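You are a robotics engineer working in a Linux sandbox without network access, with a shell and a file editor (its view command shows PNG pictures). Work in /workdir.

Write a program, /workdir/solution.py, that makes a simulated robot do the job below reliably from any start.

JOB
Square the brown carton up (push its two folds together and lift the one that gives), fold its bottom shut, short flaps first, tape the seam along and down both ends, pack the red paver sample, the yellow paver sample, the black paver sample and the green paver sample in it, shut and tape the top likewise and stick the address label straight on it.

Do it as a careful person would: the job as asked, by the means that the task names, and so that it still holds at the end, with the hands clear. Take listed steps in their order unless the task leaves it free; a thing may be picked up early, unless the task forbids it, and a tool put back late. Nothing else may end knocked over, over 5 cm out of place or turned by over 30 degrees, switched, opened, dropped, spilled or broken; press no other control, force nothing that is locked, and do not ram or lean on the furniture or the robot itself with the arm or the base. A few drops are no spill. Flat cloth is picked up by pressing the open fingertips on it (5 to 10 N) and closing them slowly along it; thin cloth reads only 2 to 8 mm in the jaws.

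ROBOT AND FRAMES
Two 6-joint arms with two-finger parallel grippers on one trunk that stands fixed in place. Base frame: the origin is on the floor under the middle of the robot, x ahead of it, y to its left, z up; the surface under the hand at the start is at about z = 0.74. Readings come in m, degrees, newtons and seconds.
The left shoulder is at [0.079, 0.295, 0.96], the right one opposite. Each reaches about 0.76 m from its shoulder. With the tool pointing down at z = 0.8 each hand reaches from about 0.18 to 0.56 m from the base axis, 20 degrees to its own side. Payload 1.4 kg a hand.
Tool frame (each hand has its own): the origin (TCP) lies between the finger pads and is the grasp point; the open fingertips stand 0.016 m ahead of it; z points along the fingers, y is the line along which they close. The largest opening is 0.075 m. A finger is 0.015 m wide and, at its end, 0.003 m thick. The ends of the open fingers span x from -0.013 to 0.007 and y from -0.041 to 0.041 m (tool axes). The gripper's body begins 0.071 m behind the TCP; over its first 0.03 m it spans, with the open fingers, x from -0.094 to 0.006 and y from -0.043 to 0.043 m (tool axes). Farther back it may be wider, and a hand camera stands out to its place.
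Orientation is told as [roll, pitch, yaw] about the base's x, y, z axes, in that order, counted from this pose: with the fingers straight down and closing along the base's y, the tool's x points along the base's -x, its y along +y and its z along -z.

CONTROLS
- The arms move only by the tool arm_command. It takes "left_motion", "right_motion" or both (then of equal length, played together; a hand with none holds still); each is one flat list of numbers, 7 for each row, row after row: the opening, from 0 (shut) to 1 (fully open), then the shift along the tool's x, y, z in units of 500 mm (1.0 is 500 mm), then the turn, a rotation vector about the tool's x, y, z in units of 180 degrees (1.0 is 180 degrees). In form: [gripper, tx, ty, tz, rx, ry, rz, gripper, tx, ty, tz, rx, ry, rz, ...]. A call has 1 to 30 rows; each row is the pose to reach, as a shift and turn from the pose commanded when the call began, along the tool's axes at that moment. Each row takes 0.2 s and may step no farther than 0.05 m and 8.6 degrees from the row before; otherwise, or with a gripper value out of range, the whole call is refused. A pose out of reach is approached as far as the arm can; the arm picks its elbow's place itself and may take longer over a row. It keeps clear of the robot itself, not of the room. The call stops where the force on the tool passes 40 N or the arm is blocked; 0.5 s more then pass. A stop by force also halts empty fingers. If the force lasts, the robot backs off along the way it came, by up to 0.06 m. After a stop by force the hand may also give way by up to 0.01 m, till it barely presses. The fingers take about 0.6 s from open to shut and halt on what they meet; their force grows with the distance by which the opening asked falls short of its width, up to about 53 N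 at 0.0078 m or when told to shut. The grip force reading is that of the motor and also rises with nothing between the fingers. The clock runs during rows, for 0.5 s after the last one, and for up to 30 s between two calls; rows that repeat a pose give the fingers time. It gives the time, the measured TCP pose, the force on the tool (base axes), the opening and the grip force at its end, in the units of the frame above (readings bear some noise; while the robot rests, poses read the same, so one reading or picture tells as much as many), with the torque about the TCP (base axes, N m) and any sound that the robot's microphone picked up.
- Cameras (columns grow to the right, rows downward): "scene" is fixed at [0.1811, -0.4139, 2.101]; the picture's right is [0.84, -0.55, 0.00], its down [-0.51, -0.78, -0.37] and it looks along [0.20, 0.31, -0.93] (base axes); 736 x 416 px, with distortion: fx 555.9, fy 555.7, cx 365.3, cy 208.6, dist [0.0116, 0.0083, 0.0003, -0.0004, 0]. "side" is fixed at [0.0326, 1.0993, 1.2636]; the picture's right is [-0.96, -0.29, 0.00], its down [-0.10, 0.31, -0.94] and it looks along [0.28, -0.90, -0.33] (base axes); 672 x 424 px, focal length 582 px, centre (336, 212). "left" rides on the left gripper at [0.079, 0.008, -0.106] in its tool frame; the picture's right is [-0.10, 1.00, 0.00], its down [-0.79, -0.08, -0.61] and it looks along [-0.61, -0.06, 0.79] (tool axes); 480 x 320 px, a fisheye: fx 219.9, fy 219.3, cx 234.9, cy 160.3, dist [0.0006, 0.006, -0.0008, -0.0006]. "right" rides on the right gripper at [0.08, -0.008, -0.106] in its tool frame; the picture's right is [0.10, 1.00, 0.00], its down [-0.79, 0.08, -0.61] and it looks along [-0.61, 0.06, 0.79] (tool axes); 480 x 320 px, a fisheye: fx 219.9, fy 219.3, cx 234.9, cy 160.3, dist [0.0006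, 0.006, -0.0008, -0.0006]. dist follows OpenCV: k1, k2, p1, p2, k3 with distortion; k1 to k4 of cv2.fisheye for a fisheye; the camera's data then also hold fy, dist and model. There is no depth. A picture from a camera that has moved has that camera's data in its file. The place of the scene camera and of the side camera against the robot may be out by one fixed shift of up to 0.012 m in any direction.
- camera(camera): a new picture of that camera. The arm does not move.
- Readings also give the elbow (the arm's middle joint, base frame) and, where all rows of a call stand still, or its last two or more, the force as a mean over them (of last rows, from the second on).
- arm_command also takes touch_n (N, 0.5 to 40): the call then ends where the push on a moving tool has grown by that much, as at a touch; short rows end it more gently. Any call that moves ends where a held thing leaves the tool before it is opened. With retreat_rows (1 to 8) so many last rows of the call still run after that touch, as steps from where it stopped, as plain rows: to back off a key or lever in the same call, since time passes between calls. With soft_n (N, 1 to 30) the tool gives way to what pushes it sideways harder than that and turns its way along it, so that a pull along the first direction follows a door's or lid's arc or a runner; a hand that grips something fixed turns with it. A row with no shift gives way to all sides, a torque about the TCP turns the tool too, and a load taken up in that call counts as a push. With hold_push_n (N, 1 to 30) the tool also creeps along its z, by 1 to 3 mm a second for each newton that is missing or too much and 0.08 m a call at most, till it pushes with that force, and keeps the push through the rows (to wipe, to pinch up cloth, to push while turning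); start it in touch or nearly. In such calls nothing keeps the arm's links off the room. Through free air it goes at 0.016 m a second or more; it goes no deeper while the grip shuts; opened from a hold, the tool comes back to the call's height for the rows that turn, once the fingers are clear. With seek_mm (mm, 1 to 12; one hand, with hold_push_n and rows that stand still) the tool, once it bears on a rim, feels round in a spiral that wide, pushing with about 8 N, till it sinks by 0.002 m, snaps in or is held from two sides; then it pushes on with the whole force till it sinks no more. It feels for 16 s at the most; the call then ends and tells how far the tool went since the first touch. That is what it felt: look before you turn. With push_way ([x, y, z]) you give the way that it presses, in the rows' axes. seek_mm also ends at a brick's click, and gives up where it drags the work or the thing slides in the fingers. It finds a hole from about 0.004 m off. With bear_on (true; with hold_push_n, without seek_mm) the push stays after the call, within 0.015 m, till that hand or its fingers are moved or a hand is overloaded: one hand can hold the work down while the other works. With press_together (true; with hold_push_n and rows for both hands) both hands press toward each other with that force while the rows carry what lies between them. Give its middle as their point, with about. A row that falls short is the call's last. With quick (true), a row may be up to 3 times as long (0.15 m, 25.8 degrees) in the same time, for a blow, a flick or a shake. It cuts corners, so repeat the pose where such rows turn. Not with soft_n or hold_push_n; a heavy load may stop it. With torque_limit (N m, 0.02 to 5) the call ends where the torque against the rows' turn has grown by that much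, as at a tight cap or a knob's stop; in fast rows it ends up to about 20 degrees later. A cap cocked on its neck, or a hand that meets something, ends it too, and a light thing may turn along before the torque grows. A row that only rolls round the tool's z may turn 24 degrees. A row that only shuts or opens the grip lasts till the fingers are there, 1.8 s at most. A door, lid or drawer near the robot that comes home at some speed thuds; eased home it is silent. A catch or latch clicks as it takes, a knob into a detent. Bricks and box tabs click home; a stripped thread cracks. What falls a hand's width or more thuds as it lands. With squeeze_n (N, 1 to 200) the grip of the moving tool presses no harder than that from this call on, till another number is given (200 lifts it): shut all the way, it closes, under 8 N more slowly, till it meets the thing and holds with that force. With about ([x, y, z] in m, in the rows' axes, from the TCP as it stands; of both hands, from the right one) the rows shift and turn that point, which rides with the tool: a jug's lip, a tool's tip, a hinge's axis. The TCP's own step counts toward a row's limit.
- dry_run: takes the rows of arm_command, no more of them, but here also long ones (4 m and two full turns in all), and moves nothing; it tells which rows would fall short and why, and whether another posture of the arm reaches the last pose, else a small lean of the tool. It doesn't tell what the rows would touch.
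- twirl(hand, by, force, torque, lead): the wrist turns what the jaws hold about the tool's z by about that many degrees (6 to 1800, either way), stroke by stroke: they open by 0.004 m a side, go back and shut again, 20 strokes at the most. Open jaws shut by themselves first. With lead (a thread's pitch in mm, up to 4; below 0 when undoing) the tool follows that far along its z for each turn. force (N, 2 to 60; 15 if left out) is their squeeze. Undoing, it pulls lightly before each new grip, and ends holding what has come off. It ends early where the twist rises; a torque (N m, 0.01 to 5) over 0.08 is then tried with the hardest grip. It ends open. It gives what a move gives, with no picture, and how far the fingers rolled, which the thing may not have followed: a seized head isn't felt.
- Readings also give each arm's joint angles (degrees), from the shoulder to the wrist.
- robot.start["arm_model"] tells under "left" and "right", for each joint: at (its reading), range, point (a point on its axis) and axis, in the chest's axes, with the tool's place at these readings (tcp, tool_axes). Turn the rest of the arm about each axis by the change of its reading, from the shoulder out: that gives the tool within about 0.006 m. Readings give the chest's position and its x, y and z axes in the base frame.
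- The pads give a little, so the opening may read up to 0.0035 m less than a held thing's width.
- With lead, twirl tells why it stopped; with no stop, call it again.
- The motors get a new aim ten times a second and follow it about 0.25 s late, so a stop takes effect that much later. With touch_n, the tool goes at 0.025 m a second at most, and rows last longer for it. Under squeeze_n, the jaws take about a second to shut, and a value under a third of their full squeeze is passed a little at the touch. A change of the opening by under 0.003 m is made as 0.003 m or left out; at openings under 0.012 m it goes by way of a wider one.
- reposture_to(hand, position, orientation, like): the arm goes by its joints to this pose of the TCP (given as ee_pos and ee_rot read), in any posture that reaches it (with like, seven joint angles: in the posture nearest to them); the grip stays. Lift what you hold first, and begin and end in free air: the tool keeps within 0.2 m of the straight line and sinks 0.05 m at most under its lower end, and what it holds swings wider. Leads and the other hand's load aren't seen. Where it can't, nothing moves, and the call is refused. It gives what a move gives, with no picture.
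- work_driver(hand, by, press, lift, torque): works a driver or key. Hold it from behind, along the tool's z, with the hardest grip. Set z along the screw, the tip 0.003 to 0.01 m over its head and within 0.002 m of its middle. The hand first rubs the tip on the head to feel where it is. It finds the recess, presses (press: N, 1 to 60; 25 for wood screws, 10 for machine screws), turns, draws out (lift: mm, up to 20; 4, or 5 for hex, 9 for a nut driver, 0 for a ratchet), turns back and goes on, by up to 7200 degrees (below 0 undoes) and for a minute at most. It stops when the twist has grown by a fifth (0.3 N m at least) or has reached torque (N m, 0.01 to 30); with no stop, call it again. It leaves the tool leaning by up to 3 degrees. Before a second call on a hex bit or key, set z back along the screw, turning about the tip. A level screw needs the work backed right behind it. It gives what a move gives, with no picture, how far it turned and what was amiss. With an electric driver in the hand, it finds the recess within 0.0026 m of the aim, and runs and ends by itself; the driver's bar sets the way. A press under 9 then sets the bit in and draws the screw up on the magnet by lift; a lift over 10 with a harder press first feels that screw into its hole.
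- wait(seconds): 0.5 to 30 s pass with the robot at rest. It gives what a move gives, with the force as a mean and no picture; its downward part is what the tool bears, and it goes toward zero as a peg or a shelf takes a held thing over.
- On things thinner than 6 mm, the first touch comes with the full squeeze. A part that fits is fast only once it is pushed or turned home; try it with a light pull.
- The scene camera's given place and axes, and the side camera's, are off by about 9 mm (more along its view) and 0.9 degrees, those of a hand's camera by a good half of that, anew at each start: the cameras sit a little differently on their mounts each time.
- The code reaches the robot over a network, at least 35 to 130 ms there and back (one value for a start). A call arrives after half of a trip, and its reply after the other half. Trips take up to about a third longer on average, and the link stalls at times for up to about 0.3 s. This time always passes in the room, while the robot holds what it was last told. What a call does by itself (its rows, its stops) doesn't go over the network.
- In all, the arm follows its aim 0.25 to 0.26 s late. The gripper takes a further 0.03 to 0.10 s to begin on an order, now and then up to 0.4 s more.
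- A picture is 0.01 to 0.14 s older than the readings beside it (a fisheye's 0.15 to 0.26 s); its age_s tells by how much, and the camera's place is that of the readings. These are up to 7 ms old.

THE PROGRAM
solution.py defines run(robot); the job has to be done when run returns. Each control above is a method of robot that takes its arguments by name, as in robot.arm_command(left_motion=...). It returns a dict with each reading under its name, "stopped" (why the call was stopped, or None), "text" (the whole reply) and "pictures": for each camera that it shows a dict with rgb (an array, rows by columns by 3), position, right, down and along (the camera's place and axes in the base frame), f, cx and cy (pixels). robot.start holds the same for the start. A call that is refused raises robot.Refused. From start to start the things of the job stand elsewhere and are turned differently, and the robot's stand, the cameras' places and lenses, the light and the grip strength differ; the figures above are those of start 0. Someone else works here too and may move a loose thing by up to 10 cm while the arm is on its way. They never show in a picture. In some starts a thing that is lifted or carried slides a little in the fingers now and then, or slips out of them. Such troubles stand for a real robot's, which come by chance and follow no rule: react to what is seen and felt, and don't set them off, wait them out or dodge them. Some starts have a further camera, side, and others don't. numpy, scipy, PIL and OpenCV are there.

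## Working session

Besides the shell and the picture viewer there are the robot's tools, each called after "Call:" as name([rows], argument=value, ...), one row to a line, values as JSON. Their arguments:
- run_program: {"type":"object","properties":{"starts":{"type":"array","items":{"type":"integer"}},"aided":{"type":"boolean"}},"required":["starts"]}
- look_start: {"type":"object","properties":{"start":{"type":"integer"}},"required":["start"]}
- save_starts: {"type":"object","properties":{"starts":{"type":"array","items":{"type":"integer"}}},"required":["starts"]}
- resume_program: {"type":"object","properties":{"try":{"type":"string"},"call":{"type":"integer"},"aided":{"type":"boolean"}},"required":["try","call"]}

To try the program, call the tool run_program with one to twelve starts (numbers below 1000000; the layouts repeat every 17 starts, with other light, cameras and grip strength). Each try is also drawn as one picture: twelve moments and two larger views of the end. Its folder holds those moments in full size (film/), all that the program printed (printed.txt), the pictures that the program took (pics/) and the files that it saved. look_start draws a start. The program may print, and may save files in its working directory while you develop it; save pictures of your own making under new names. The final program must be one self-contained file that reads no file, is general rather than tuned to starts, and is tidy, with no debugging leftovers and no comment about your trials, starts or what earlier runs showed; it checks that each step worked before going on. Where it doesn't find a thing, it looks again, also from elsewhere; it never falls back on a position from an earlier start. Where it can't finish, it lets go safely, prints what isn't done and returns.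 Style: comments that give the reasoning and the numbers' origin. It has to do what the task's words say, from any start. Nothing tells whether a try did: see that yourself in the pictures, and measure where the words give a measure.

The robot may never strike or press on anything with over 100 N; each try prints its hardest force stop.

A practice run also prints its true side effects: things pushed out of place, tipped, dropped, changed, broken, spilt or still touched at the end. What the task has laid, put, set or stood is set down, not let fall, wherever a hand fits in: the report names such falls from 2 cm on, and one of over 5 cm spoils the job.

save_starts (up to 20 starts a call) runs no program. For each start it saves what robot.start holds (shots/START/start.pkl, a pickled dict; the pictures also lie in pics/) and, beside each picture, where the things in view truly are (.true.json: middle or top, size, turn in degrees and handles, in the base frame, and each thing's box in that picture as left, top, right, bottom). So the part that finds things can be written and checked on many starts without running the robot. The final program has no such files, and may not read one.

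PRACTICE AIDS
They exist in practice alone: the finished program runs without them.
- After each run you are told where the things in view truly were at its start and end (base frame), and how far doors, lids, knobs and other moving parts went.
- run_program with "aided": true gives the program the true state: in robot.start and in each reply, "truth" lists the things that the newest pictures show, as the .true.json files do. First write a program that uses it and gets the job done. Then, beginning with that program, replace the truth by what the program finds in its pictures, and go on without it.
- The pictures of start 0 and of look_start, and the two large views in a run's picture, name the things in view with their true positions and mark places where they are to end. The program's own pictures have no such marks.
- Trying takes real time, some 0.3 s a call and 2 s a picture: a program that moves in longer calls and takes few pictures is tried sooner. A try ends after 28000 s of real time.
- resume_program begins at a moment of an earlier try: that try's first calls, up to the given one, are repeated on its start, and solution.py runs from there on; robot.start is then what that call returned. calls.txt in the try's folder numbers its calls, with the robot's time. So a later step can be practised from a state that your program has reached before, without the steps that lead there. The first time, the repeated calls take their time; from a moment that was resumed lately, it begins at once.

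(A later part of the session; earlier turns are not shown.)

```bash
cd /workdir; cat dev/shape.py dev/plan.py dev/flaps.py dev/harness.py
```

```text
from core import *


def hand_balls(width):
    """The hand as balls (x, y, z, radius) in its tool frame."""
    h = width / 2
    finger = [(-0.003, 0.002, 0.012, 0.004), (-0.004, 0.003, -0.005, 0.006), (-0.002, 0.007, -0.03, 0.007), (-0.025, 0.007, -0.03, 0.007),
              (-0.004, 0.013, -0.06, 0.011), (-0.04, 0.012, -0.055, 0.011), (-0.08, 0.013, -0.07, 0.011)]
    balls = [(x, s * (h + y), z, r) for x, y, z, r in finger for s in (-1, 1)]
    balls += [(x, y, -0.086, 0.015) for x in (-0.009, -0.044, -0.079) for y in (-0.03, 0, 0.03)]
    balls += [(-0.044, 0, -0.125, 0.033), (-0.044, 0, -0.166, 0.042), (0.083, 0, -0.112, 0.02), (0.05, 0, -0.115, 0.01), (0.02, 0, -0.115, 0.012)]
    return np.array(balls)


def placed(T, balls):
    return np.c_[T @ balls[:, :3], balls[:, 3]]


def arm_balls(kin, T, width):
    q = kin.inverse(T)
    if q is None:
        return placed(T, hand_balls(width))
    P = kin.frames(q)[1]
    links = [(*(a + t * (b - a)), 0.042) for a, b in ((P[1], P[2]), (P[2], P[3])) for t in np.linspace(0.15, 1, 6)]
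    return np.r_[placed(T, hand_balls(width)), links]


GUN_BALLS = np.array([(0, 0, z, 0.013) for z in (-0.014, 0.014)] + [(-0.105 + 0.03 * np.cos(a), 0.06 + 0.03 * np.sin(a), 0, 0.03) for a in np.arange(8) * np.pi / 4]
                     + [(x, 0.033, 0, 0.018) for x in np.linspace(-0.28, -0.17, 5)] + [(-0.04, 0.018, z, 0.018) for z in (-0.012, 0.012)])


def between(a, b):
    return (np.linalg.norm(a[:, None, :3] - b[:, :3], axis=-1) - a[:, None, 3] - b[:, 3]).min()


def from_block(balls, T, half):
    d = np.abs(T.inv() @ balls[:, :3]) - half
    return np.linalg.norm(np.maximum(d, 0), axis=1) + np.minimum(d.max(1), 0) - balls[:, 3]


def aim(azimuth, dip, roll=0.0):
    """Tool axes with the fingers pointing toward azimuth, dip degrees below the level; at roll 0 they close level and the camera is below."""
    return rot(Z, azimuth) @ rot(Y, dip - 90) @ DOWN @ rot(Z, roll)


def tip_at(p, R):
    return Pose(np.asarray(p) - R @ TIP, R)
from shape import *

PLATFORM = (Pose((0.02, 0, 0.70)), vec(0.15, 0.6, 0.20))


def body_balls(arm, Q):
    """Centres (postures x balls x 3) and radii of the hand, its load and the two long links."""
    p, R, P, _ = arm.kin.chain(np.atleast_2d(Q) + arm.offset)
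    hand = np.r_[hand_balls(arm.opening * 0.075), arm.carried]
    t = np.linspace(0.15, 1, 6)[:, None]
    links = [P[:, [i]] + t * (P[:, [i + 1]] - P[:, [i]]) for i in (1, 2)]
    centres = np.concatenate([p[:, None] + hand[:, :3] @ R.transpose(0, 2, 1), *links], 1)
    return arm.base @ centres, np.r_[hand[:, 3], [0.042] * 12]


def clearance(arm, Q, blocks, other=None, floor=True):
    C, r = body_balls(arm, Q)
    gap = C[..., 2] - TABLE + (0 if floor else 0.05 * (r < 0.01) + 0.01)
    for T, half in blocks:
        d = np.abs((C - T.p) @ T.R) - half
        gap = np.minimum(gap, np.linalg.norm(np.maximum(d, 0), axis=-1) + np.minimum(d.max(-1), 0))
    if other:
        D, s = body_balls(other, other.q)
        d2 = (C * C).sum(-1)[..., None] + (D[0] * D[0]).sum(-1) - 2 * C @ D[0].T
        gap = np.minimum(gap, (np.sqrt(np.maximum(d2, 0)) - s).min(-1) - 0.02)
    return (gap - r).min(-1)


def ease(arm, poses, blocks, margin=20.0, room=0.025):
    """1 where the arm has its margin to the joint limits and room to the blocks at all poses; below 0 where it can't be there."""
    Q = [arm.kin.inverse(arm.base.inv() @ T) for T in poses]
    if any(q is None for q in Q):
        return -9.0
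    Q = np.array(Q) - arm.offset
    joints = arm.kin.room(Q).min() / margin
    return min(joints, 1.0, clearance(arm, Q, blocks + [PLATFORM], floor=False).min() / room) if joints > 0 else joints


def route(arm, T, blocks, other=None, room=0.028):
    """Joint-space corners of a way to T that keeps `room` from everything, less only near its two ends."""
    q0, q1 = arm.joints_for(arm.goal), arm.joints_for(T)
    if q1 is None:
        raise Failed('the %s hand cannot reach its place' % arm.side)
    ends = np.minimum(0.7 * clearance(arm, [q0, q1], blocks, other), clearance(arm, [q0, q1], blocks, other)) - 0.002
    reach = vec(0.4, 0.45, 0.35, 0.25, 0.2, 0.1) * np.pi / 180      # metres that a degree moves the hand
    far = lambda a, b: np.linalg.norm((a - b) * reach, axis=-1)

    def free(a, b):
        Q = np.linspace(a, b, int(far(a, b) / 0.012) + 2)
        need = np.minimum(room, np.minimum(ends[0] + 0.15 * far(Q, q0), ends[1] + 0.15 * far(Q, q1)))
        return (clearance(arm, Q, blocks, other) >= need).all()

    if free(q0, q1):
        return [q1]
    # Corners to try: the two ends lifted or drawn back, the straight way with the shoulder raised, and random postures round it.
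    backed = [arm.joints_for(E.along(0, 0, -back).shifted(0, 0, up)) for E in (arm.goal, T) for back in (0, 0.06) for up in (0.06, 0.12, 0.2)]
    backed = [q for q in backed if q is not None] + [q - lift * np.eye(6)[1] for q in np.linspace(q0, q1, 7) for lift in (10, 20, 32)]
    rng, n = np.random.default_rng(0), 900
    V = q0 + np.clip(rng.uniform(-0.3, 1.3, (n, 1)), 0, 1) * (q1 - q0) + rng.normal(0, 1, (n, 6)) * rng.choice([6, 12, 25], (n, 1))
    V = np.concatenate([np.reshape(backed, (-1, 6)), V])
    keep = (arm.kin.room(V) > 4) & (clearance(arm, V, blocks, other) > room)
    rank = (far(V, q0) + far(V, q1)) * (np.arange(len(V)) >= len(backed))
    V = V[keep][np.argsort(rank[keep])][:150]
    outs, ins = [v for v in V if free(q0, v)], [v for v in V if free(v, q1)]
    pairs = sorted(((a, b) for a in outs for b in ins), key=lambda p: far(q0, p[0]) + far(*p) + far(p[1], q1))
    for a, b in pairs[:150] + pairs[150::9]:
        if free(a, b):
            return [a, b, q1] if far(a, b) else [a, q1]
    if room > 0.012:
        return route(arm, T, blocks, other, room / 2)
    raise Failed('the %s hand finds no free way' % arm.side)


def way(rig, arm, T, blocks):
    path = []
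    for q in route(arm, T, blocks + [PLATFORM], rig.other(arm)):
        path += arm.swing(arm.pose_of(q), start=path[-1] if path else None)
    return path[:-1] + [T]


def travel(rig, arm, T, blocks, *then, v=0.1):
    path = way(rig, arm, T, blocks)
    if not arm.unsure:
        return rig.move({arm: path + through(T, then, v)})
    stop = rig.move({arm: path})
    rig.resync(arm)
    return stop or (rig.go(arm, *then, v=v) if then else None)
from plan import *

LONG, WIDE, FLAP = 0.112, 0.0766, 0.075     # half length and half width to the walls' middles; a flap's depth
SIDES = {'right': 0, 'far': 90, 'left': 180, 'near': -90}


def hinge(side, angle, H):
    """Frame on a flap's hinge, z up the flap; at angle 0 (standing) it has the box's axes."""
    turn = Pose(R=rot(Z, SIDES[side]))
    return turn @ Pose((LONG if side in ('left', 'right') else WIDE, 0, H), rot(Y, -angle)) @ turn.inv()


def on_flap(side, angle, H, radius, across, R, off=0.004):
    """Hand with its tip on the outer face of a flap, and the direction in which it pushes."""
    F, out = hinge(side, angle, H), rot(Z, SIDES[side]) @ X
    return tip_at(F @ (off * out + across * np.abs(np.cross(Z, out)) + radius * Z), R), -F.R @ out


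def pinch(side, angle, H, radius=0.05):
    return hinge(side, angle, H) @ Pose((-0.06, 0, radius), aim(0, 50))


def fork(H, tilt, rise=0.0):
    return Pose((0, -0.072, H - 0.007), rot(X, -tilt)) @ tip_at((-0.074, -0.006, rise), aim(0, 38))


def straddle(H, y=0.0, rise=0.0):
    return tip_at((-0.07, y, H + 0.008 + rise), aim(0, 45))
"""Practice harness: logs, extra pictures, checkpoints."""
import sys, glob, os
os.environ.setdefault('OMP_NUM_THREADS', '1')
sys.path.insert(0, '/workdir/dev')
import job, core, see
from job import *
from dbg import *
from xh import body
cv2.setNumThreads(1)
HELP = ('look', 'travel', 'park', 'release', 'lay', 'look', 'views', 'carrying', '<lambda>', '<listcomp>')
def where():
    f = sys._getframe(1)
    while f and (not f.f_code.co_filename.endswith('job.py') or f.f_code.co_name in HELP): f = f.f_back
    return f'{f.f_code.co_name}:{f.f_lineno}' if f else '?'
def xyz(T): return '(%.3f %.3f %.0f)' % (*T.p[:2], yaw_of(T))
def true_pose(name, near):
    T = S['truth'] or []
    key = dict(label='address label', carton='brown carton', gun='red tape gun').get(name, 'paver sample')
    c = [t for t in T if t['name'] == key]
    if not c: return None
    t = min(c, key=lambda t: np.linalg.norm(np.array(t['centre'][:2]) - near.p[:2]))
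    P = on_table(*t['centre'][:2], t['yaw'] + 90 * (name not in ('gun', 'carton')))
    return (P.along(0.1415, -0.051, 0) if name == 'gun' else P), t.get('tilt'), t['centre'][2]
J = dict(snaps={}, job=None)
_move, _spot, _box, _fit = Rig.move, Job.spot_in, Job.see_box, job.fit
def move(rig, paths, *a, **kw):
    j, w = J['job'], where(); heard = len(rig.heard)
    try: stop = _move(rig, paths, *a, **kw)
    except Failed as e: say(w, 'EXC', e); raise
    B = j.box or Pose()
    txt = [f"{a.side[0]} e{(B.R.T @ (a.at.p - a.goal.p) * 1000).round().astype(int)} F{(B.R.T @ a.force).round().astype(int)} w{a.width * 1000:.1f}" for a in rig.arms if a in paths or np.abs(getattr(a.goal, 'bears', (0 * Z,))[0]).max() > 0]
    if not w.startswith('survey'): say(w, *txt, 'STOP ' + stop[:90] if stop else '', rig.heard[heard:][:60])
    for key, cams in J['snaps'].items():
        if w.startswith(key): look(j, w.replace(':', ''), *cams)
    return stop
def look(j, tag, *cams):
    cams = [c for c in cams or ('side',) if c != 'side' or 'side' in J['cams']] or ['scene']
    snap(j.rig, tag, *cams)
    b = body()
    say('  snap', tag, b and xyz(b)[:-1] + ' z%.0f)' % (1000 * thing('brown carton left wall')['centre'][2]), angles())
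def spot_in(j, pictures, name):
    ok = _spot(j, pictures, name)
    t = name in j.at and true_pose(name, j.at[name])
    say('  SEE', name, ok, name in j.at and xyz(j.at[name]), t and ('err', ((j.at[name].p - t[0].p)[:2] * 1000).round().astype(int), round(wrap(yaw_of(j.at[name]) - yaw_of(t[0]), 180)), 'tilt', t[1]), 'share %.2f' % J['share'])
    return ok
def fit_(pictures, kind, shape, guess, extra=(), **kw):
    r = _fit(pictures, kind, shape, guess, extra, **kw); J['share'] = r[2]
    if extra:
        b = body(); c = thing('brown carton')
        say('  FIT', where(), 'guess', xyz(guess), 'got', xyz(r[0]), np.round(r[1]), 'share %.2f' % r[2], 'true', b and xyz(b), c and (c['centre'], c['yaw'], c['tilt']), 'wall', wall()[0], angles())
    return r
Rig.move, Job.spot_in, job.fit = move, spot_in, fit_
def plan_of(j):
    out = []
    for name, step in j.steps():
        out += [(name + ' short', j.fold_short_flaps), (name + ' long', j.fold_long_flaps)] if step == j.shut else [(name, step)]
    return out
def make(last=99, snaps={}, hook=None, ends=('scene', 'side')):
    @guarded
    def run(robot):
        J['snaps'], first = snaps, 0
        if robot.start.get('time_s', 0) > 0:
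            key = np.r_[robot.start['time_s'], robot.start['left_ee_pos'], robot.start['right_ee_pos']]
            found = min(glob.glob('/workdir/runs/*/ck_*.key'), key=lambda f: np.abs(np.loadtxt(f) - key).max())
            run_, name = found.split('/')[-2], found.split('/')[-1][3:-4]
            j = restore(run_, name, robot); first = int(name); J['cams'] = j.cams; say('resumed', found, np.abs(np.loadtxt(found) - key).max())
        else:
            j = S['obj'] = Job(robot); j.cams = J['cams'] = list(robot.start['pictures'])
        J['job'] = j
        for a in j.rig.arms: a.unsure = getattr(a, 'unsure', False)
        for k, v in vars(Job(robot)).items(): vars(j).setdefault(k, v)
        if hook: hook(j)
        for i, (name, step) in list(enumerate(plan_of(j)))[first:last + 1]:
            say('=== STEP', i, name)
            try: step()
            except Exception as e:
                print('FAILED', i, name, [f'{f.name}:{f.lineno}' for f in traceback.extract_tb(e.__traceback__) if f.filename.endswith('job.py')], repr(e)[:120])
                say(traceback.format_exc()[-500:]); look(j, 'fail', 'scene', 'side', 'left', 'right'); checkpoint('crash', j)
                return
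            if i: look(j, 'end%02d' % i, *ends)
            r = j.rig.call('wait', seconds=0.5)
            checkpoint('%02d' % (i + 1), j); np.savetxt('ck_%02d.key' % (i + 1), np.r_[r['time_s'], r['left_ee_pos'], r['right_ee_pos']])
        print('done to', i)
    return run
```

```bash
cd /workdir; cat dev/show.py; for s in 52 67; do echo "#### $s"; python dev/show.py 075_start$s "STEP 2" 60 | cut -c1-190; done
```

```text
"""Compact view of a run's log: python dev/show.py RUN [from-regex] [max lines]"""
import sys, re, glob
d = sorted(glob.glob('/workdir/runs/' + (sys.argv[1] if len(sys.argv) > 1 else '') + '*'))[-1]
lines = open(d + '/log.txt').read().split('\n'); pat = sys.argv[2] if len(sys.argv) > 2 else ''; n = int(sys.argv[3]) if len(sys.argv) > 3 else 200
i = next((i for i, l in enumerate(lines) if re.search(pat, l)), 0); out = []
def flaps(l):
    v = dict(re.findall(r'(\w+)=(-?\d+)', l))
    return ' '.join(f'{k}{v[k]}' for k in ('lw', 'rbf', 'lbf', 'fbf', 'Kbf', 'rtf', 'ltf', 'ftf', 'Ktf') if k in v and (abs(int(v[k])) > 2 or k == 'lw'))
for l in lines[i:]:
    if not l.startswith('[') or 'checkpoint' in l and 'crash' in l or 'Traceback' in l: continue
    l = re.sub(r'\[ +', '[', re.sub(r' +', ' ', l))
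    if ' snap ' in l:
        m = re.search(r'\((.*?)\)', l); t = ' | ' + (m.group(1).replace('0.', '.') if m else '') + ' ' + flaps(l)
        if out: out[-1] += t
        continue
    if ' ODD ' in l and 'stopped' in l: continue
    if ' FIT ' in l: l = re.sub(r' wall .*', '', l)[:150].replace('0.', '.')
    out.append(l.replace('fold_right_flap', 'SR').replace('fold_left_flap', 'SL').replace('fold_long_flaps', 'G').replace("('err', array(", 'err').replace(' w0.0', '').rstrip()[:190])
print(d); print('\n'.join(out[:n]))
#### 52
/workdir/runs/075_start52
[74|124] === STEP 2 square the carton up
[75|124] SEE carton True (0.458 -0.174 -90) err[-2, 1]), 0, 'tilt', 0) share 0.99
[76|133] slide_carton:482 l e[-3 -1 2] F[-4 1 1]
[77|137] slide_carton:482 r e[0 0 2] F[-3 -1 0]
[80|137] SEE carton True (0.459 -0.175 -89) err[-1, 0]), 1, 'tilt', 0) share 0.99
[81|142] slide_carton:486 l e[9 2 0] F[2 4 1] r e[5 7 6] F[-2 -3 4]
[82|144] slide_carton:487 l e[-1 -1 -4] F[1 -2 -3] r e[3 0 4] F[1 0 1]
[83|146] slide_carton:488 l e[-3 1 -6] F[0 0 -2] r e[-2 0 -6] F[0 -1 -2]
[84|146] SEE carton True (0.448 -0.166 -74) err[-1, 1]), 1, 'tilt', 0) share 0.98
[85|148] slide_carton:482 l e[-1 1 -3] F[2 -1 0]
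[86|151] slide_carton:482 r e[1 0 3] F[-4 -2 0]
[89|151] SEE carton True (0.448 -0.166 -74) err[-1, 1]), 1, 'tilt', 0) share 0.99
[90|154] slide_carton:486 l e[-1 2 0] F[-1 6 4] r e[5 9 3] F[1 -1 3]
[91|156] slide_carton:487 l e[-2 0 -4] F[1 -1 -3] r e[4 1 5] F[1 0 0]
[92|157] slide_carton:488 l e[-3 1 -6] F[1 -1 -2] r e[-6 0 -8] F[-4 -1 -1]
[93|157] SEE carton True (0.447 -0.163 -71) err[-1, 0]), 0, 'tilt', 0) share 0.99
[94|159] pop:508 l e[0 1 -5] F[1 0 -2]
[95|162] pop:509 r e[-5 -1 -8] F[3 -2 -2]
[98|162] SEE carton True (0.446 -0.162 -70) err[-2, 1]), 1, 'tilt', 0) share 0.99
[99|166] pop:519 l e[-6 18 0] F[-4 10 19] r e[1 -8 1] F[0 -4 1]
[100|169] pop:521 l e[0 0 0] F[0 2 3] r e[0 0 0] F[0 -1 0] STOP stopped in row 10 (right hand): the arm was blocked; the commanded pose is now the measure
[101|172] pop:524 r e[-3 8 -9] F[3 -1 -1]
[103|172] FIT see_tube:496 guess (.446 -.162 -70) got (.441 -.144 -72) [4.] share .99 true (.466 -.221 -73) ([.443, -.149, .742], -73.0, 0)
[103|172] FIT see_tube:496 guess (.446 -.162 -70) got (.441 -.144 -72) [4.] share .99 true (.466 -.221 -73) ([.443, -.149, .742], -73.0, 0)
[103|172] FIT see_tube:496 guess (.440 -.148 -70) got (.441 -.146 -72) [5.] share .99 true (.466 -.221 -73) ([.443, -.149, .742], -73.0, 0)
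[104|174] square_up:553 l e[-5 -2 -6] F[2 -1 -1]
[105|174] SEE carton True (0.442 -0.148 -72) err[-1, 1]), 1, 'tilt', 0) share 0.99
[106|177] slide_carton:482 l e[-2 -3 -1] F[0 1 0]
[107|180] slide_carton:482 r e[1 5 2] F[0 0 0]
[110|180] SEE carton True (0.442 -0.148 -72) err[-1, 1]), 1, 'tilt', 0) share 0.99
[111|184] slide_carton:486 l e[2 -2 2] F[-1 5 3] r e[-1 2 -1] F[2 -5 3]
[112|186] slide_carton:487 l e[-2 -4 -4] F[-1 0 -2] r e[-4 8 1] F[-2 1 2]
[113|188] slide_carton:488 l e[-3 -3 -4] F[2 -1 -2] r e[-5 8 -9] F[3 -2 0]
[114|188] SEE carton True (0.452 -0.169 -70) err[-1, 0]), 0, 'tilt', 0) share 0.99
[115|190] pop:508 l e[-1 -1 -6] F[1 0 -2]
[116|193] pop:509 r e[-4 8 -12] F[0 0 -2]
[119|193] SEE carton True (0.452 -0.168 -70) err[-1, 1]), 0, 'tilt', 0) share 0.99
[120|197] pop:519 l e[-7 15 0] F[-2 9 17] r e[0 1 0] F[1 -6 4]
[121|200] pop:521 l e[0 0 0] F[0 3 3] r e[0 0 0] F[2 -2 0] STOP stopped in row 11 (right hand): the arm was blocked; the commanded pose is now the measure
[122|202] pop:524 r e[-6 9 -11] F[4 -2 0]
[124|202] FIT see_tube:496 guess (.452 -.168 -70) got (.446 -.153 -71) [5.] share .99 true (.473 -.227 -72) ([.449, -.156, .742], -72.0, 0)
[124|202] FIT see_tube:496 guess (.452 -.168 -70) got (.446 -.153 -71) [5.] share .99 true (.473 -.227 -72) ([.449, -.156, .742], -72.0, 0)
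[124|202] FIT see_tube:496 guess (.444 -.156 -70) got (.445 -.153 -71) [5.] share .99 true (.473 -.227 -72) ([.449, -.156, .742], -72.0, 0)
[125|205] square_up:553 l e[-4 -3 -7] F[2 -2 -2]
[126|205] SEE carton True (0.447 -0.156 -71) err[-2, 0]), 1, 'tilt', 0) share 1.00
[127|208] slide_carton:482 l e[-3 -3 0] F[0 0 1]
[128|211] slide_carton:482 r e[-1 7 0] F[-1 1 0]
[131|211] SEE carton True (0.448 -0.156 -71) err[-1, 0]), 1, 'tilt', 0) share 0.98
[132|214] slide_carton:486 l e[1 -3 4] F[-2 7 4] r e[-3 1 -1] F[0 -3 4]
[133|216] slide_carton:487 l e[-2 -4 -4] F[0 -1 -3] r e[-4 8 3] F[-3 3 2]
[134|218] slide_carton:488 l e[-3 -3 -5] F[1 0 -2] r e[-7 10 -10] F[5 -3 -1]
[135|218] SEE carton True (0.450 -0.170 -70) err[-1, 0]), 0, 'tilt', 0) share 0.99
[136|220] pop:508 l e[0 -2 -5] F[2 -1 -2]
[137|223] pop:509 r e[-6 10 -13] F[3 -1 -1]
[140|223] SEE carton True (0.450 -0.169 -70) err[-1, 1]), 0, 'tilt', 0) share 0.99
[141|227] pop:519 l e[-7 13 0] F[-4 10 18] r e[-2 1 1] F[1 -4 2]
[142|230] pop:521 l e[0 0 0] F[-1 3 3] r e[0 0 0] F[1 -2 0] STOP stopped in row 12 (right hand): the arm was blocked; the commanded pose is now the measure
[143|233] pop:524 r e[-7 11 -13] F[4 -2 -2]
[145|233] FIT see_tube:496 guess (.450 -.169 -70) got (.444 -.153 -72) [5.] share .99 true (.470 -.228 -72) ([.447, -.156, .742], -72.0, 0)
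[145|233] FIT see_tube:496 guess (.450 -.169 -70) got (.444 -.153 -72) [5.] share .99 true (.470 -.228 -72) ([.447, -.156, .742], -72.0, 0)
#### 67
/workdir/runs/075_start67
[110|193] === STEP 2 square the carton up
[111|193] SEE carton True (0.481 -0.192 -121) None share 1.00
[113|204] slide_carton:482 l e[-1 -5 4] F[-2 2 0]
[114|209] slide_carton:482 r e[-2 2 -4] F[0 0 -3]
[117|209] SEE carton True (0.480 -0.193 -121) None share 0.97
[118|216] slide_carton:486 l e[1 -14 2] F[1 0 0] r e[12 17 6] F[0 -1 4]
[119|218] slide_carton:487 l e[2 -5 -2] F[2 -5 -2] r e[4 4 4] F[-5 0 2]
[120|219] slide_carton:488 l e[-2 2 -5] F[1 -2 -2] r e[-1 3 -5] F[5 1 -1]
[121|219] SEE carton True (0.426 -0.228 -69) None share 0.95
[122|222] pop:508 l e[-1 3 -10] F[0 -1 -2]
[123|226] pop:509 r e[-5 1 -9] F[5 -2 -2]
[126|226] SEE carton True (0.426 -0.227 -70) err[-6, -3]), 0, 'tilt', 0) share 0.99
[127|230] pop:519 l e[-9 18 1] F[-7 13 20] r e[0 -7 0] F[1 -4 0]
[128|233] pop:521 l e[0 0 0] F[0 3 2] r e[0 0 0] F[2 -1 -1] STOP stopped in row 10 (right hand): the arm was blocked; the commanded pose is now the measure
[129|235] pop:524 r e[-7 10 -14] F[1 -1 -2]
[131|235] FIT see_tube:496 guess (.426 -.227 -70) got (.421 -.204 -71) [4.] share .99 true (.452 -.277 -71) ([.427, -.206, .742], -71.0, 0)
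[131|235] FIT see_tube:496 guess (.426 -.227 -70) got (.421 -.204 -71) [4.] share .99 true (.452 -.277 -71) ([.427, -.206, .742], -71.0, 0)
[131|235] FIT see_tube:496 guess (.420 -.212 -70) got (.421 -.205 -71) [4.] share .99 true (.452 -.277 -71) ([.427, -.206, .742], -71.0, 0)
[132|238] square_up:553 l e[-3 -1 -5] F[2 -2 -2]
[133|238] SEE carton True (0.421 -0.209 -71) err[-6, -3]), 0, 'tilt', 0) share 1.00
[134|239] pop:508 l e[-5 2 -11] F[2 -1 -3]
[135|241] pop:509 r e[-10 11 -15] F[2 -2 -1]
[138|241] SEE carton True (0.421 -0.208 -71) err[-6, -2]), 0, 'tilt', 0) share 0.99
[139|245] pop:519 l e[-10 15 2] F[-5 12 18] r e[-2 -1 0] F[-2 -4 3]
[140|248] pop:521 l e[0 0 0] F[0 2 0] r e[0 0 0] F[2 -2 0] STOP stopped in row 11 (right hand): the arm was blocked; the commanded pose is now the measure
[141|250] pop:524 r e[-5 9 -12] F[2 -1 -1]
[143|250] FIT see_tube:496 guess (.421 -.208 -71) got (.416 -.193 -72) [4.] share .99 true (.447 -.266 -72) ([.423, -.195, .742], -72.0, 0)
[143|250] FIT see_tube:496 guess (.421 -.208 -71) got (.416 -.193 -72) [4.] share .99 true (.447 -.266 -72) ([.423, -.195, .742], -72.0, 0)
[143|250] FIT see_tube:496 guess (.416 -.196 -71) got (.417 -.192 -72) [4.] share .99 true (.447 -.266 -72) ([.423, -.195, .742], -72.0, 0)
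[144|253] square_up:553 l e[-4 -3 -5] F[2 -2 -2]
[145|253] SEE carton True (0.417 -0.198 -72) err[-6, -3]), 0, 'tilt', 0) share 1.00
[146|254] pop:508 l e[-5 0 -9] F[1 0 -4]
[147|255] pop:509 r e[-9 9 -14] F[5 -3 -2]
[150|255] SEE carton True (0.417 -0.195 -72) err[-6, 0]), 0, 'tilt', 0) share 0.99
[151|260] pop:519 l e[-10 14 2] F[-4 10 19] r e[-2 2 0] F[-2 -3 2]
[152|263] pop:521 l e[0 0 0] F[0 2 3] r e[0 0 0] F[2 -3 0] STOP stopped in row 12 (right hand): the arm was blocked; the commanded pose is now the measure
[153|265] pop:524 r e[-5 10 -11] F[4 -2 -1]
[155|265] FIT see_tube:496 guess (.417 -.195 -72) got (.413 -.179 -73) [4.] share .99 true (.442 -.253 -73) ([.419, -.181, .742], -73.0, 0)
[155|265] FIT see_tube:496 guess (.417 -.195 -72) got (.413 -.179 -73) [4.] share .99 true (.442 -.253 -73) ([.419, -.181, .742], -73.0, 0)
[155|265] FIT see_tube:496 guess (.412 -.184 -72) got (.413 -.180 -73) [4.] share .99 true (.442 -.253 -73) ([.419, -.181, .742], -73.0, 0)
[156|268] square_up:553 l e[-3 -3 -3] F[0 0 -2]
[157|268] SEE carton True (0.414 -0.183 -73) err[-5, -2]), 0, 'tilt', 0) share 1.00
[158|271] slide_carton:482 l e[-3 -2 -2] F[-2 0 0]
[159|274] slide_carton:482 r e[-3 9 -1] F[-4 2 1]
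[162|274] SEE carton True (0.414 -0.183 -73) err[-5, -2]), 0, 'tilt', 0) share 0.99
[163|278] slide_carton:486 l e[5 -3 6] F[-6 8 5] r e[-5 -1 -2] F[0 -6 4]
[164|280] slide_carton:487 l e[-1 -4 -3] F[0 -1 -3] r e[-5 9 0] F[-1 1 2]
[165|282] slide_carton:488 l e[-2 -4 -4] F[-1 -1 0] r e[-6 9 -14] F[2 -2 -2]
[166|282] SEE carton True (0.429 -0.208 -70) err[-6, -3]), 1, 'tilt', 0) share 1.00
[167|284] pop:508 l e[-1 -3 -4] F[0 -1 -2]
[168|287] pop:509 r e[-5 10 -15] F[2 -2 -2]
[171|287] SEE carton True (0.429 -0.206 -71) err[-6, -1]), 0, 'tilt', 0) share 0.99
[172|291] pop:519 l e[-8 13 2] F[-5 12 20] r e[-1 -2 0] F[2 -6 4]
[173|294] pop:521 l e[0 0 0] F[1 2 2] r e[0 0 0] F[2 -2 0] STOP stopped in row 12 (right hand): the arm was blocked; the commanded pose is now the measure
[174|296] pop:524 r e[-7 11 -13] F[-2 1 -2]
[176|296] FIT see_tube:496 guess (.429 -.206 -71) got (.426 -.189 -72) [-1.] share .99 true (.456 -.264 -72) ([.432, -.192, .742], -72.0, 0
[176|296] FIT see_tube:496 guess (.429 -.206 -71) got (.426 -.189 -72) [-1.] share .99 true (.456 -.264 -72) ([.432, -.192, .742], -72.0, 0
[176|296] FIT see_tube:496 guess (.424 -.196 -71) got (.426 -.190 -72) [4.] share .99 true (.456 -.264 -72) ([.432, -.192, .742], -72.0, 0)
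[177|299] square_up:553 l e[-3 -5 -4] F[1 0 -2]
[178|299] SEE carton True (0.427 -0.195 -72) err[-5, -2]), 0, 'tilt', 0) share 1.00
```

```bash
cd /workdir; grep -n "blocked" runs/075_start52/trace.txt | head -3 | cut -c1-700; echo; awk 'NR>=1' runs/075_start52/trace.txt | grep -n "^#\|^\[" | head -5; sed -n 1,3p runs/075_start52/trace.txt | cut -c1-300; cat dev/dbg.py
```

```text
100:100 arm_command {} time_s: 169.4; left_ee_pos: [0.4014, -0.0383, 0.7584]; left_ee_rot: [-36.8, 0.9, 18.6]; left_ft_force: [-0.3, 2.2, 2.8]; left_ft_torque: [0.0, -0.05, -0.01]; left_grip_width: 0.0; left_grasp_force: 34.8; left_joint angles: [33.0, 47.0, 0.0, 104.1, -1.1, 67.5, 57.9]; left_elbow: [0.2389, 0.184, 1.14]; right_ee_pos: [0.5146, -0.4024, 0.7628]; right_ee_rot: [3.0, -20.6, 20.0]; right_ft_force: [-0.1, -1.4, -0.4]; right_ft_torque: [0.04, 0.05, 0.02]; right_grip_width: 0.0; right_grasp_force: 39.1; right_joint angles: [-14.8, 49.1, 0.0, 85.2, 30.3, 76.0, -33.4]; right_elbow: [0.2721, -0.3559, 1.133]; left joints allow a turn about the tool's z of: [180.0, -60.0]; right joint
121:121 arm_command {} time_s: 200.0; left_ee_pos: [0.4065, -0.0456, 0.7581]; left_ee_rot: [-37.2, 1.0, 19.1]; left_ft_force: [-0.1, 3.3, 3.0]; left_ft_torque: [-0.02, -0.05, -0.02]; left_grip_width: 0.0; left_grasp_force: 34.5; left_joint angles: [33.4, 48.1, 0.0, 102.1, -0.8, 67.7, 59.0]; left_elbow: [0.2409, 0.1812, 1.1359]; right_ee_pos: [0.5278, -0.4058, 0.7689]; right_ee_rot: [2.4, -21.1, 21.3]; right_ft_force: [1.7, -2.0, 0.1]; right_ft_torque: [0.05, 0.03, 0.04]; right_grip_width: 0.0; right_grasp_force: 39.3; right_joint angles: [-14.7, 50.6, 0.0, 80.6, 32.9, 75.8, -34.5]; right_elbow: [0.2769, -0.3568, 1.1268]; left joints allow a turn about the tool's z of: [180.0, -50.0]; right j
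142:142 arm_command {} time_s: 230.5; left_ee_pos: [0.4033, -0.0465, 0.7583]; left_ee_rot: [-37.0, 0.9, 18.8]; left_ft_force: [-1.2, 3.2, 3.2]; left_ft_torque: [0.0, -0.09, 0.0]; left_grip_width: 0.0; left_grasp_force: 34.7; left_joint angles: [33.7, 47.8, 0.0, 102.4, -0.8, 67.8, 58.9]; left_elbow: [0.239, 0.1798, 1.137]; right_ee_pos: [0.5223, -0.4069, 0.7693]; right_ee_rot: [2.6, -20.4, 21.1]; right_ft_force: [1.0, -2.2, -0.2]; right_ft_torque: [0.1, 0.02, -0.02]; right_grip_width: 0.0; right_grasp_force: 38.5; right_joint angles: [-14.9, 50.1, 0.0, 81.5, 33.2, 76.0, -34.7]; right_elbow: [0.275, -0.3569, 1.129]; left joints allow a turn about the tool's z of: [180.0, -50.0]; right joints a

1 arm_command {} time_s: 4.6; left_ee_pos: [0.1438, 0.6031, 1.0155]; left_ee_rot: [-0.5, -15.2, 75.7]; left_ft_force: [0.5, 0.2, 0.4]; left_ft_torque: [0.05, -0.1, 0.01]; left_grip_width: 0.075; left_grasp_force: 0.1; left_joint angles: [-74.8, 5.2, 0.0, 90.3, 69.2, 89.7, 0.8]; left_elbow: [0.072, 0
2 reposture_to {'hand': 'left', 'position': [0.1407398221713084, 0.6013251185373995, 1.017922333832321], 'orientation': [-6.3611093629270335e-15, -14.993165679582635, 75.00000000000001], 'like': [-75.00000000000001, 4.996859954923596, 0.0, 90.00095449948515, 70.00901986600863, 90.0, -6.8338537679925
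3 reposture_to {'hand': 'right', 'position': [0.1407398221713084, -0.6013251185373995, 1.017922333832321], 'orientation': [6.3611093629270335e-15, -14.993165679582635, -75.00000000000001], 'like': [-75.00000000000001, 4.996859954923596, 0.0, 90.00095449948515, 70.00901986600863, 90.0, -6.83384464521
"""Development helpers: logging, picture saving, checkpoints."""
import pickle, time, os, traceback
import cv2, numpy as np
np.set_printoptions(precision=3, suppress=True, linewidth=200)
S = dict(n=0, t=0.0, truth=None, t0=time.time(), npic=0, tag='')
def say(*a):
    with open('log.txt', 'a') as f: print(f"[{S['n']}|{S['t']:.0f}]", *a, file=f)
class Spy:
    def __init__(self, robot):
        self._r = robot; self.start = robot.start; self.Refused = robot.Refused; S['truth'] = robot.start.get('truth')
    def __getattr__(self, name):
        def f(**kw):
            r = getattr(self._r, name)(**kw); S['n'] += 1
            S['t'] = r.get('time_s', S['t']); S['truth'] = r.get('truth', S['truth']); S['last'] = r
            odd = [f'{k}: {v}' for k, v in r.items() if k not in ('text', 'truth', 'pictures', 'time_s', 'taken') and not any(w in k for w in ('mean force', 'stops so far', 'stopped in', '_ee_', '_ft_', '_grip_w', '_grasp_f', 'joint', 'elbow', 'chest')) and v]
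            if odd: say('ODD', name, odd)
            with open('trace.txt', 'a') as g: print(S['n'], name, {k: v for k, v in kw.items() if 'motion' not in k}, r['text'].replace('\n', '; '), file=g)
            for c, p in r.get('pictures', {}).items():
                n = f"p{S['n']:03d}_{S['tag']}_{c}"
                cv2.imwrite(n + '.png', p['rgb'][..., ::-1])
                pickle.dump(({k: v for k, v in p.items() if k != 'rgb'}, S['truth']), open(n + '.pk', 'wb'))
            return r
        return f
def snap(rig, tag, *cams):
    S['tag'] = tag
    out = [rig.look(c) for c in cams or ('scene', 'side')]
    S['tag'] = ''
    return out
def thing(name):
    t = [t for t in S['truth'] or [] if t['name'] == name]
    return t[0] if t else None
def angles():
    return ' '.join(f"{''.join(w[0] for w in t['name'].split()[2:])if 'back b' not in t['name'] else 'Kbf'}={t['now']:.0f}".replace('btf', 'Ktf') for t in sorted(S['truth'] or [], key=lambda t: t['name'][-8:]) if 'now' in t)
def carton():
    t = thing('brown carton'); i = thing('brown carton inside')
    return f"carton {t and (t['centre'], t['yaw'], t['tilt'])} in {i and (i.get('top', i.get('centre')), i['yaw'])} | {angles()}"
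def state(a):
    return f"{a.side[0]} at{a.at} err{((a.at.p - a.goal.p) * 1000).round(1)} {a.at.gap(a.goal)[1]:.1f}d F{a.force.round(0)} w{a.width * 1000:.1f}"
def checkpoint(name, obj):
    rig = obj if hasattr(obj, 'robot') else obj.rig
    r, rig.robot = rig.robot, None
    pickle.dump((S['n'], obj), open(f'ck_{name}.pkl', 'wb')); rig.robot = r
    say('checkpoint', name, 'call', S['n'], 'real', round(time.time() - S['t0']))
def restore(run, name, robot):
    S['n'], obj = pickle.load(open(f'/workdir/runs/{run}/ck_{name}.pkl', 'rb'))
    rig = obj if hasattr(obj, 'robot') else obj.rig
    rig.robot = robot; S['obj'] = obj
    return obj
def guarded(f):
    def run(robot):
        try: f(Spy(robot))
        except Exception:
            say(traceback.format_exc()[-900:]); print(traceback.format_exc()[-200:])
            if 'obj' in S: checkpoint('crash', S['obj'])
        say('end real', round(time.time() - S['t0']))
    return run
def cam_pose(arm, eye, target, free=lambda T: True):
    """A reachable hand pose whose camera sits at eye and sees target in the upper middle of its picture."""
    from kin import Pose, unit, rot, X, Z
    best = None
    z = unit(np.asarray(target) - eye)
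    x0 = unit(np.cross(z, Z + 0.01 * X))
    for a in range(0, 360, 10):
        x = rot(z, a) @ x0
        for tilt in (10, 20):
            C = Pose(eye, np.column_stack([x, np.cross(z, x), z])).turned(x, -tilt)
            T = C @ arm.mount.inv()
            if arm.margin(T) > 2 and free(T):
                s = min(arm.margin(T), 10) - abs(arm.joints_for(T)[5]) * 0.02
                if best is None or s > best[0]: best = s, T

def torques(a):
    """Joint deflection (deg) and joint torque from the reported wrench."""
    q = a.kin.inverse(a.cmd)
    return (a.q - q), a.kin.jacobian(a.q).T @ np.r_[a.force, a.torque]

def wall():
    t = [t['now'] if 'back wall' not in t['name'] else 180 - t['now'] for t in S['truth'] if 'wall' in t['name'] and 'now' in t]
    c = thing('brown carton')
    return t and round(t[0], 1), c and (c['centre'], c['yaw'], c['tilt'])
def truth_blocks(T=None):
    from kin import Pose, rot, Z
    return [(t['name'], Pose(t['centre'], rot(Z, t['yaw'])), np.array(t['size']) / 2) for t in T or S['truth'] if 'size' in t and 'centre' in t and 'carton' not in t['name']]
def clear(arm, T, blocks):
    from shape import arm_balls, from_block
    b = arm_balls(arm.kin, T, arm.opening * 0.075)
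    return min((round(float(from_block(b, P, h).min()), 3), n) for n, P, h in blocks), int(arm.margin(T))
```

```bash
cd /workdir; grep -h "pop:5[12][0-9]" runs/07[345]_*/log.txt | sed 's/  */ /g' | cut -c1-170 | grep -v "pop:508\|pop:509" | head -5; for d in runs/075_*; do echo "== $d"; grep -m4 "pop:519\|pop:521\|pop:522" $d/log.txt | sed 's/  */ /g; s/\[ /[/g' | cut -c1-150; grep -m1 "FIT see_tube" $d/log.txt | cut -c1-110; done
```

```text
[70|135] pop:519 l e[-9 18 0] F[-5 13 19] w0.0 r e[-2 -7 -1] F[-3 -2 5] w0.0 
[71|138] pop:521 l e[-3 7 2] F[-13 24 16] w0.0 r e[-18 23 -9] F[ 12 -21 -1] w0.0 
[73|145] pop:522 l e[-3 10 1] F[-5 6 9] w0.0 r e[1 0 3] F[-2 -2 0] w0.0 
[74|148] pop:523 l e[-3 10 1] F[-4 7 9] w0.0 r e[0 2 1] F[-2 0 0] w0.0 
[75|150] pop:524 l e[-3 10 1] F[-4 7 8] w0.0 r e[-2 1 -5] F[ 0 0 -1] w0.0 
== runs/075_start51
[93|174] pop:519 l e[-6 18 -3] F[-1 8 14] w0.0 r e[-2 -7 -1] F[0 -4 3] w0.0 
[94|177] pop:521 l e[-3 11 -1] F[-9 25 16] w0.0 r e[-16 31 -9] F[7 -23 0] w0.0 
[96|185] pop:522 l e[-2 15 -1] F[-2 7 9] w0.0 r e[6 -2 9] F[-3 0 1] w0.0 
[100|190]   FIT see_tube:496 guess (0.456 -0.196 -79) got (0.454 -0.172 -79) [25.] share 0.99 true (0.467 -0.2
== runs/075_start52
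[99|166] pop:519 l e[-6 18 0] F[-4 10 19] w0.0 r e[1 -8 1] F[0 -4 1] w0.0 
[100|169] pop:521 l e[0 0 0] F[0 2 3] w0.0 r e[0 0 0] F[0 -1 0] w0.0 STOP stopped in row 10 (right hand): the arm was blocked; the commanded pose is n
[120|197] pop:519 l e[-7 15 0] F[-2 9 17] w0.0 r e[0 1 0] F[1 -6 4] w0.0 
[121|200] pop:521 l e[0 0 0] F[0 3 3] w0.0 r e[0 0 0] F[2 -2 0] w0.0 STOP stopped in row 11 (right hand): the arm was blocked; the commanded pose is n
[103|172]   FIT see_tube:496 guess (0.446 -0.162 -70) got (0.441 -0.144 -72) [4.] share 0.99 true (0.466 -0.22
== runs/075_start53
== runs/075_start54
== runs/075_start56
[102|180] pop:519 l e[-4 18 -1] F[-4 10 14] w0.0 r e[-2 -6 -1] F[2 -4 2] w0.0 
[103|183] pop:521 l e[-1 10 0] F[-4 23 16] w0.0 r e[-19 29 -8] F[7 -22 0] w0.0 
[105|190] pop:522 l e[0 13 0] F[-4 7 8] w0.0 r e[6 1 13] F[0 -1 2] w0.0 
[109|195]   FIT see_tube:496 guess (0.460 -0.100 -81) got (0.460 -0.080 -81) [26.] share 0.99 true (0.468 -0.1
== runs/075_start57
[79|139] pop:519 l e[-10 17 -1] F[0 7 14] w0.0 r e[-4 -15 0] F[1 -5 4] w0.0 
[80|142] pop:521 l e[-10 12 1] F[-3 23 16] w0.0 r e[-20 31 -11] F[6 -21 0] w0.0 
[82|149] pop:522 l e[-9 17 1] F[-2 7 8] w0.0 r e[22 -69 25] F[-1 -12 4] w0.0 
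[110|189] pop:519 l e[-7 20 -1] F[-1 8 14] w0.0 r e[-1 -10 0] F[0 -4 3] w0.0 
[86|154]   FIT see_tube:496 guess (0.470 -0.149 -83) got (0.474 -0.126 -83) [4.] share 0.99 true (0.483 -0.204
== runs/075_start58
[91|168] pop:519 l e[-6 19 -1] F[-5 10 16] w0.0 r e[1 -7 0] F[0 -4 2] w0.0 
[92|171] pop:521 l e[-1 10 1] F[-7 24 16] w0.0 r e[-14 25 -6] F[5 -23 -1] w0.0 
[94|179] pop:522 l e[0 13 0] F[-1 7 8] w0.0 r e[3 -1 6] F[3 -2 3] w0.0 
[98|184]   FIT see_tube:496 guess (0.461 -0.132 -83) got (0.459 -0.115 -83) [28.] share 0.99 true (0.462 -0.18
== runs/075_start60
[68|131] pop:519 l e[-9 18 1] F[-6 12 19] w0.0 r e[1 -6 0] F[4 -4 2] w0.0 
[69|133] pop:521 l e[-3 8 3] F[-11 24 18] w0.0 r e[-19 23 -6] F[10 -21 1] w0.0 
[71|141] pop:522 l e[-2 8 1] F[-1 5 7] w0.0 r e[3 -4 1] F[4 -1 3] w0.0 
[75|146]   FIT see_tube:496 guess (0.449 -0.099 -69) got (0.450 -0.088 -69) [30.] share 0.99 true (0.475 -0.14
== runs/075_start62
[70|130] pop:519 l e[-7 18 -3] F[-2 9 14] w0.0 r e[-1 -8 -1] F[1 -5 2] w0.0 
[71|132] pop:521 l e[-3 10 -1] F[-5 22 15] w0.0 r e[-15 28 -7] F[8 -22 0] w0.0 
[73|140] pop:522 l e[-1 12 -2] F[-5 6 8] w0.0 r e[3 1 10] F[-2 -2 1] w0.0 
[77|145]   FIT see_tube:496 guess (0.465 -0.133 -80) got (0.466 -0.117 -79) [27.] share 0.99 true (0.480 -0.18
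== runs/075_start64
[110|196] pop:519 l e[-5 16 -1] F[-3 12 16] w0.0 r e[0 -4 0] F[1 -5 3] w0.0 
[111|198] pop:521 l e[-3 8 0] F[-7 22 16] w0.0 r e[-16 21 -9] F[10 -22 0] w0.0 
[113|206] pop:522 l e[-3 11 0] F[-3 7 9] w0.0 r e[-1 2 6] F[0 0 2] w0.0 
[117|210]   FIT see_tube:496 guess (0.442 -0.097 -72) got (0.439 -0.084 -72) [29.] share 0.99 true (0.462 -0.1
== runs/075_start66
== runs/075_start67
[127|230] pop:519 l e[-9 18 1] F[-7 13 20] w0.0 r e[0 -7 0] F[1 -4 0] w0.0 
[128|233] pop:521 l e[0 0 0] F[0 3 2] w0.0 r e[0 0 0] F[2 -1 -1] w0.0 STOP stopped in row 10 (right hand): the arm was blocked; the commanded pose is 
[139|245] pop:519 l e[-10 15 2] F[-5 12 18] w0.0 r e[-2 -1 0] F[-2 -4 3] w0.0 
[140|248] pop:521 l e[0 0 0] F[0 2 0] w0.0 r e[0 0 0] F[2 -2 0] w0.0 STOP stopped in row 11 (right hand): the arm was blocked; the commanded pose is n
[131|235]   FIT see_tube:496 guess (0.426 -0.227 -70) got (0.421 -0.204 -71) [4.] share 0.99 true (0.452 -0.27
```

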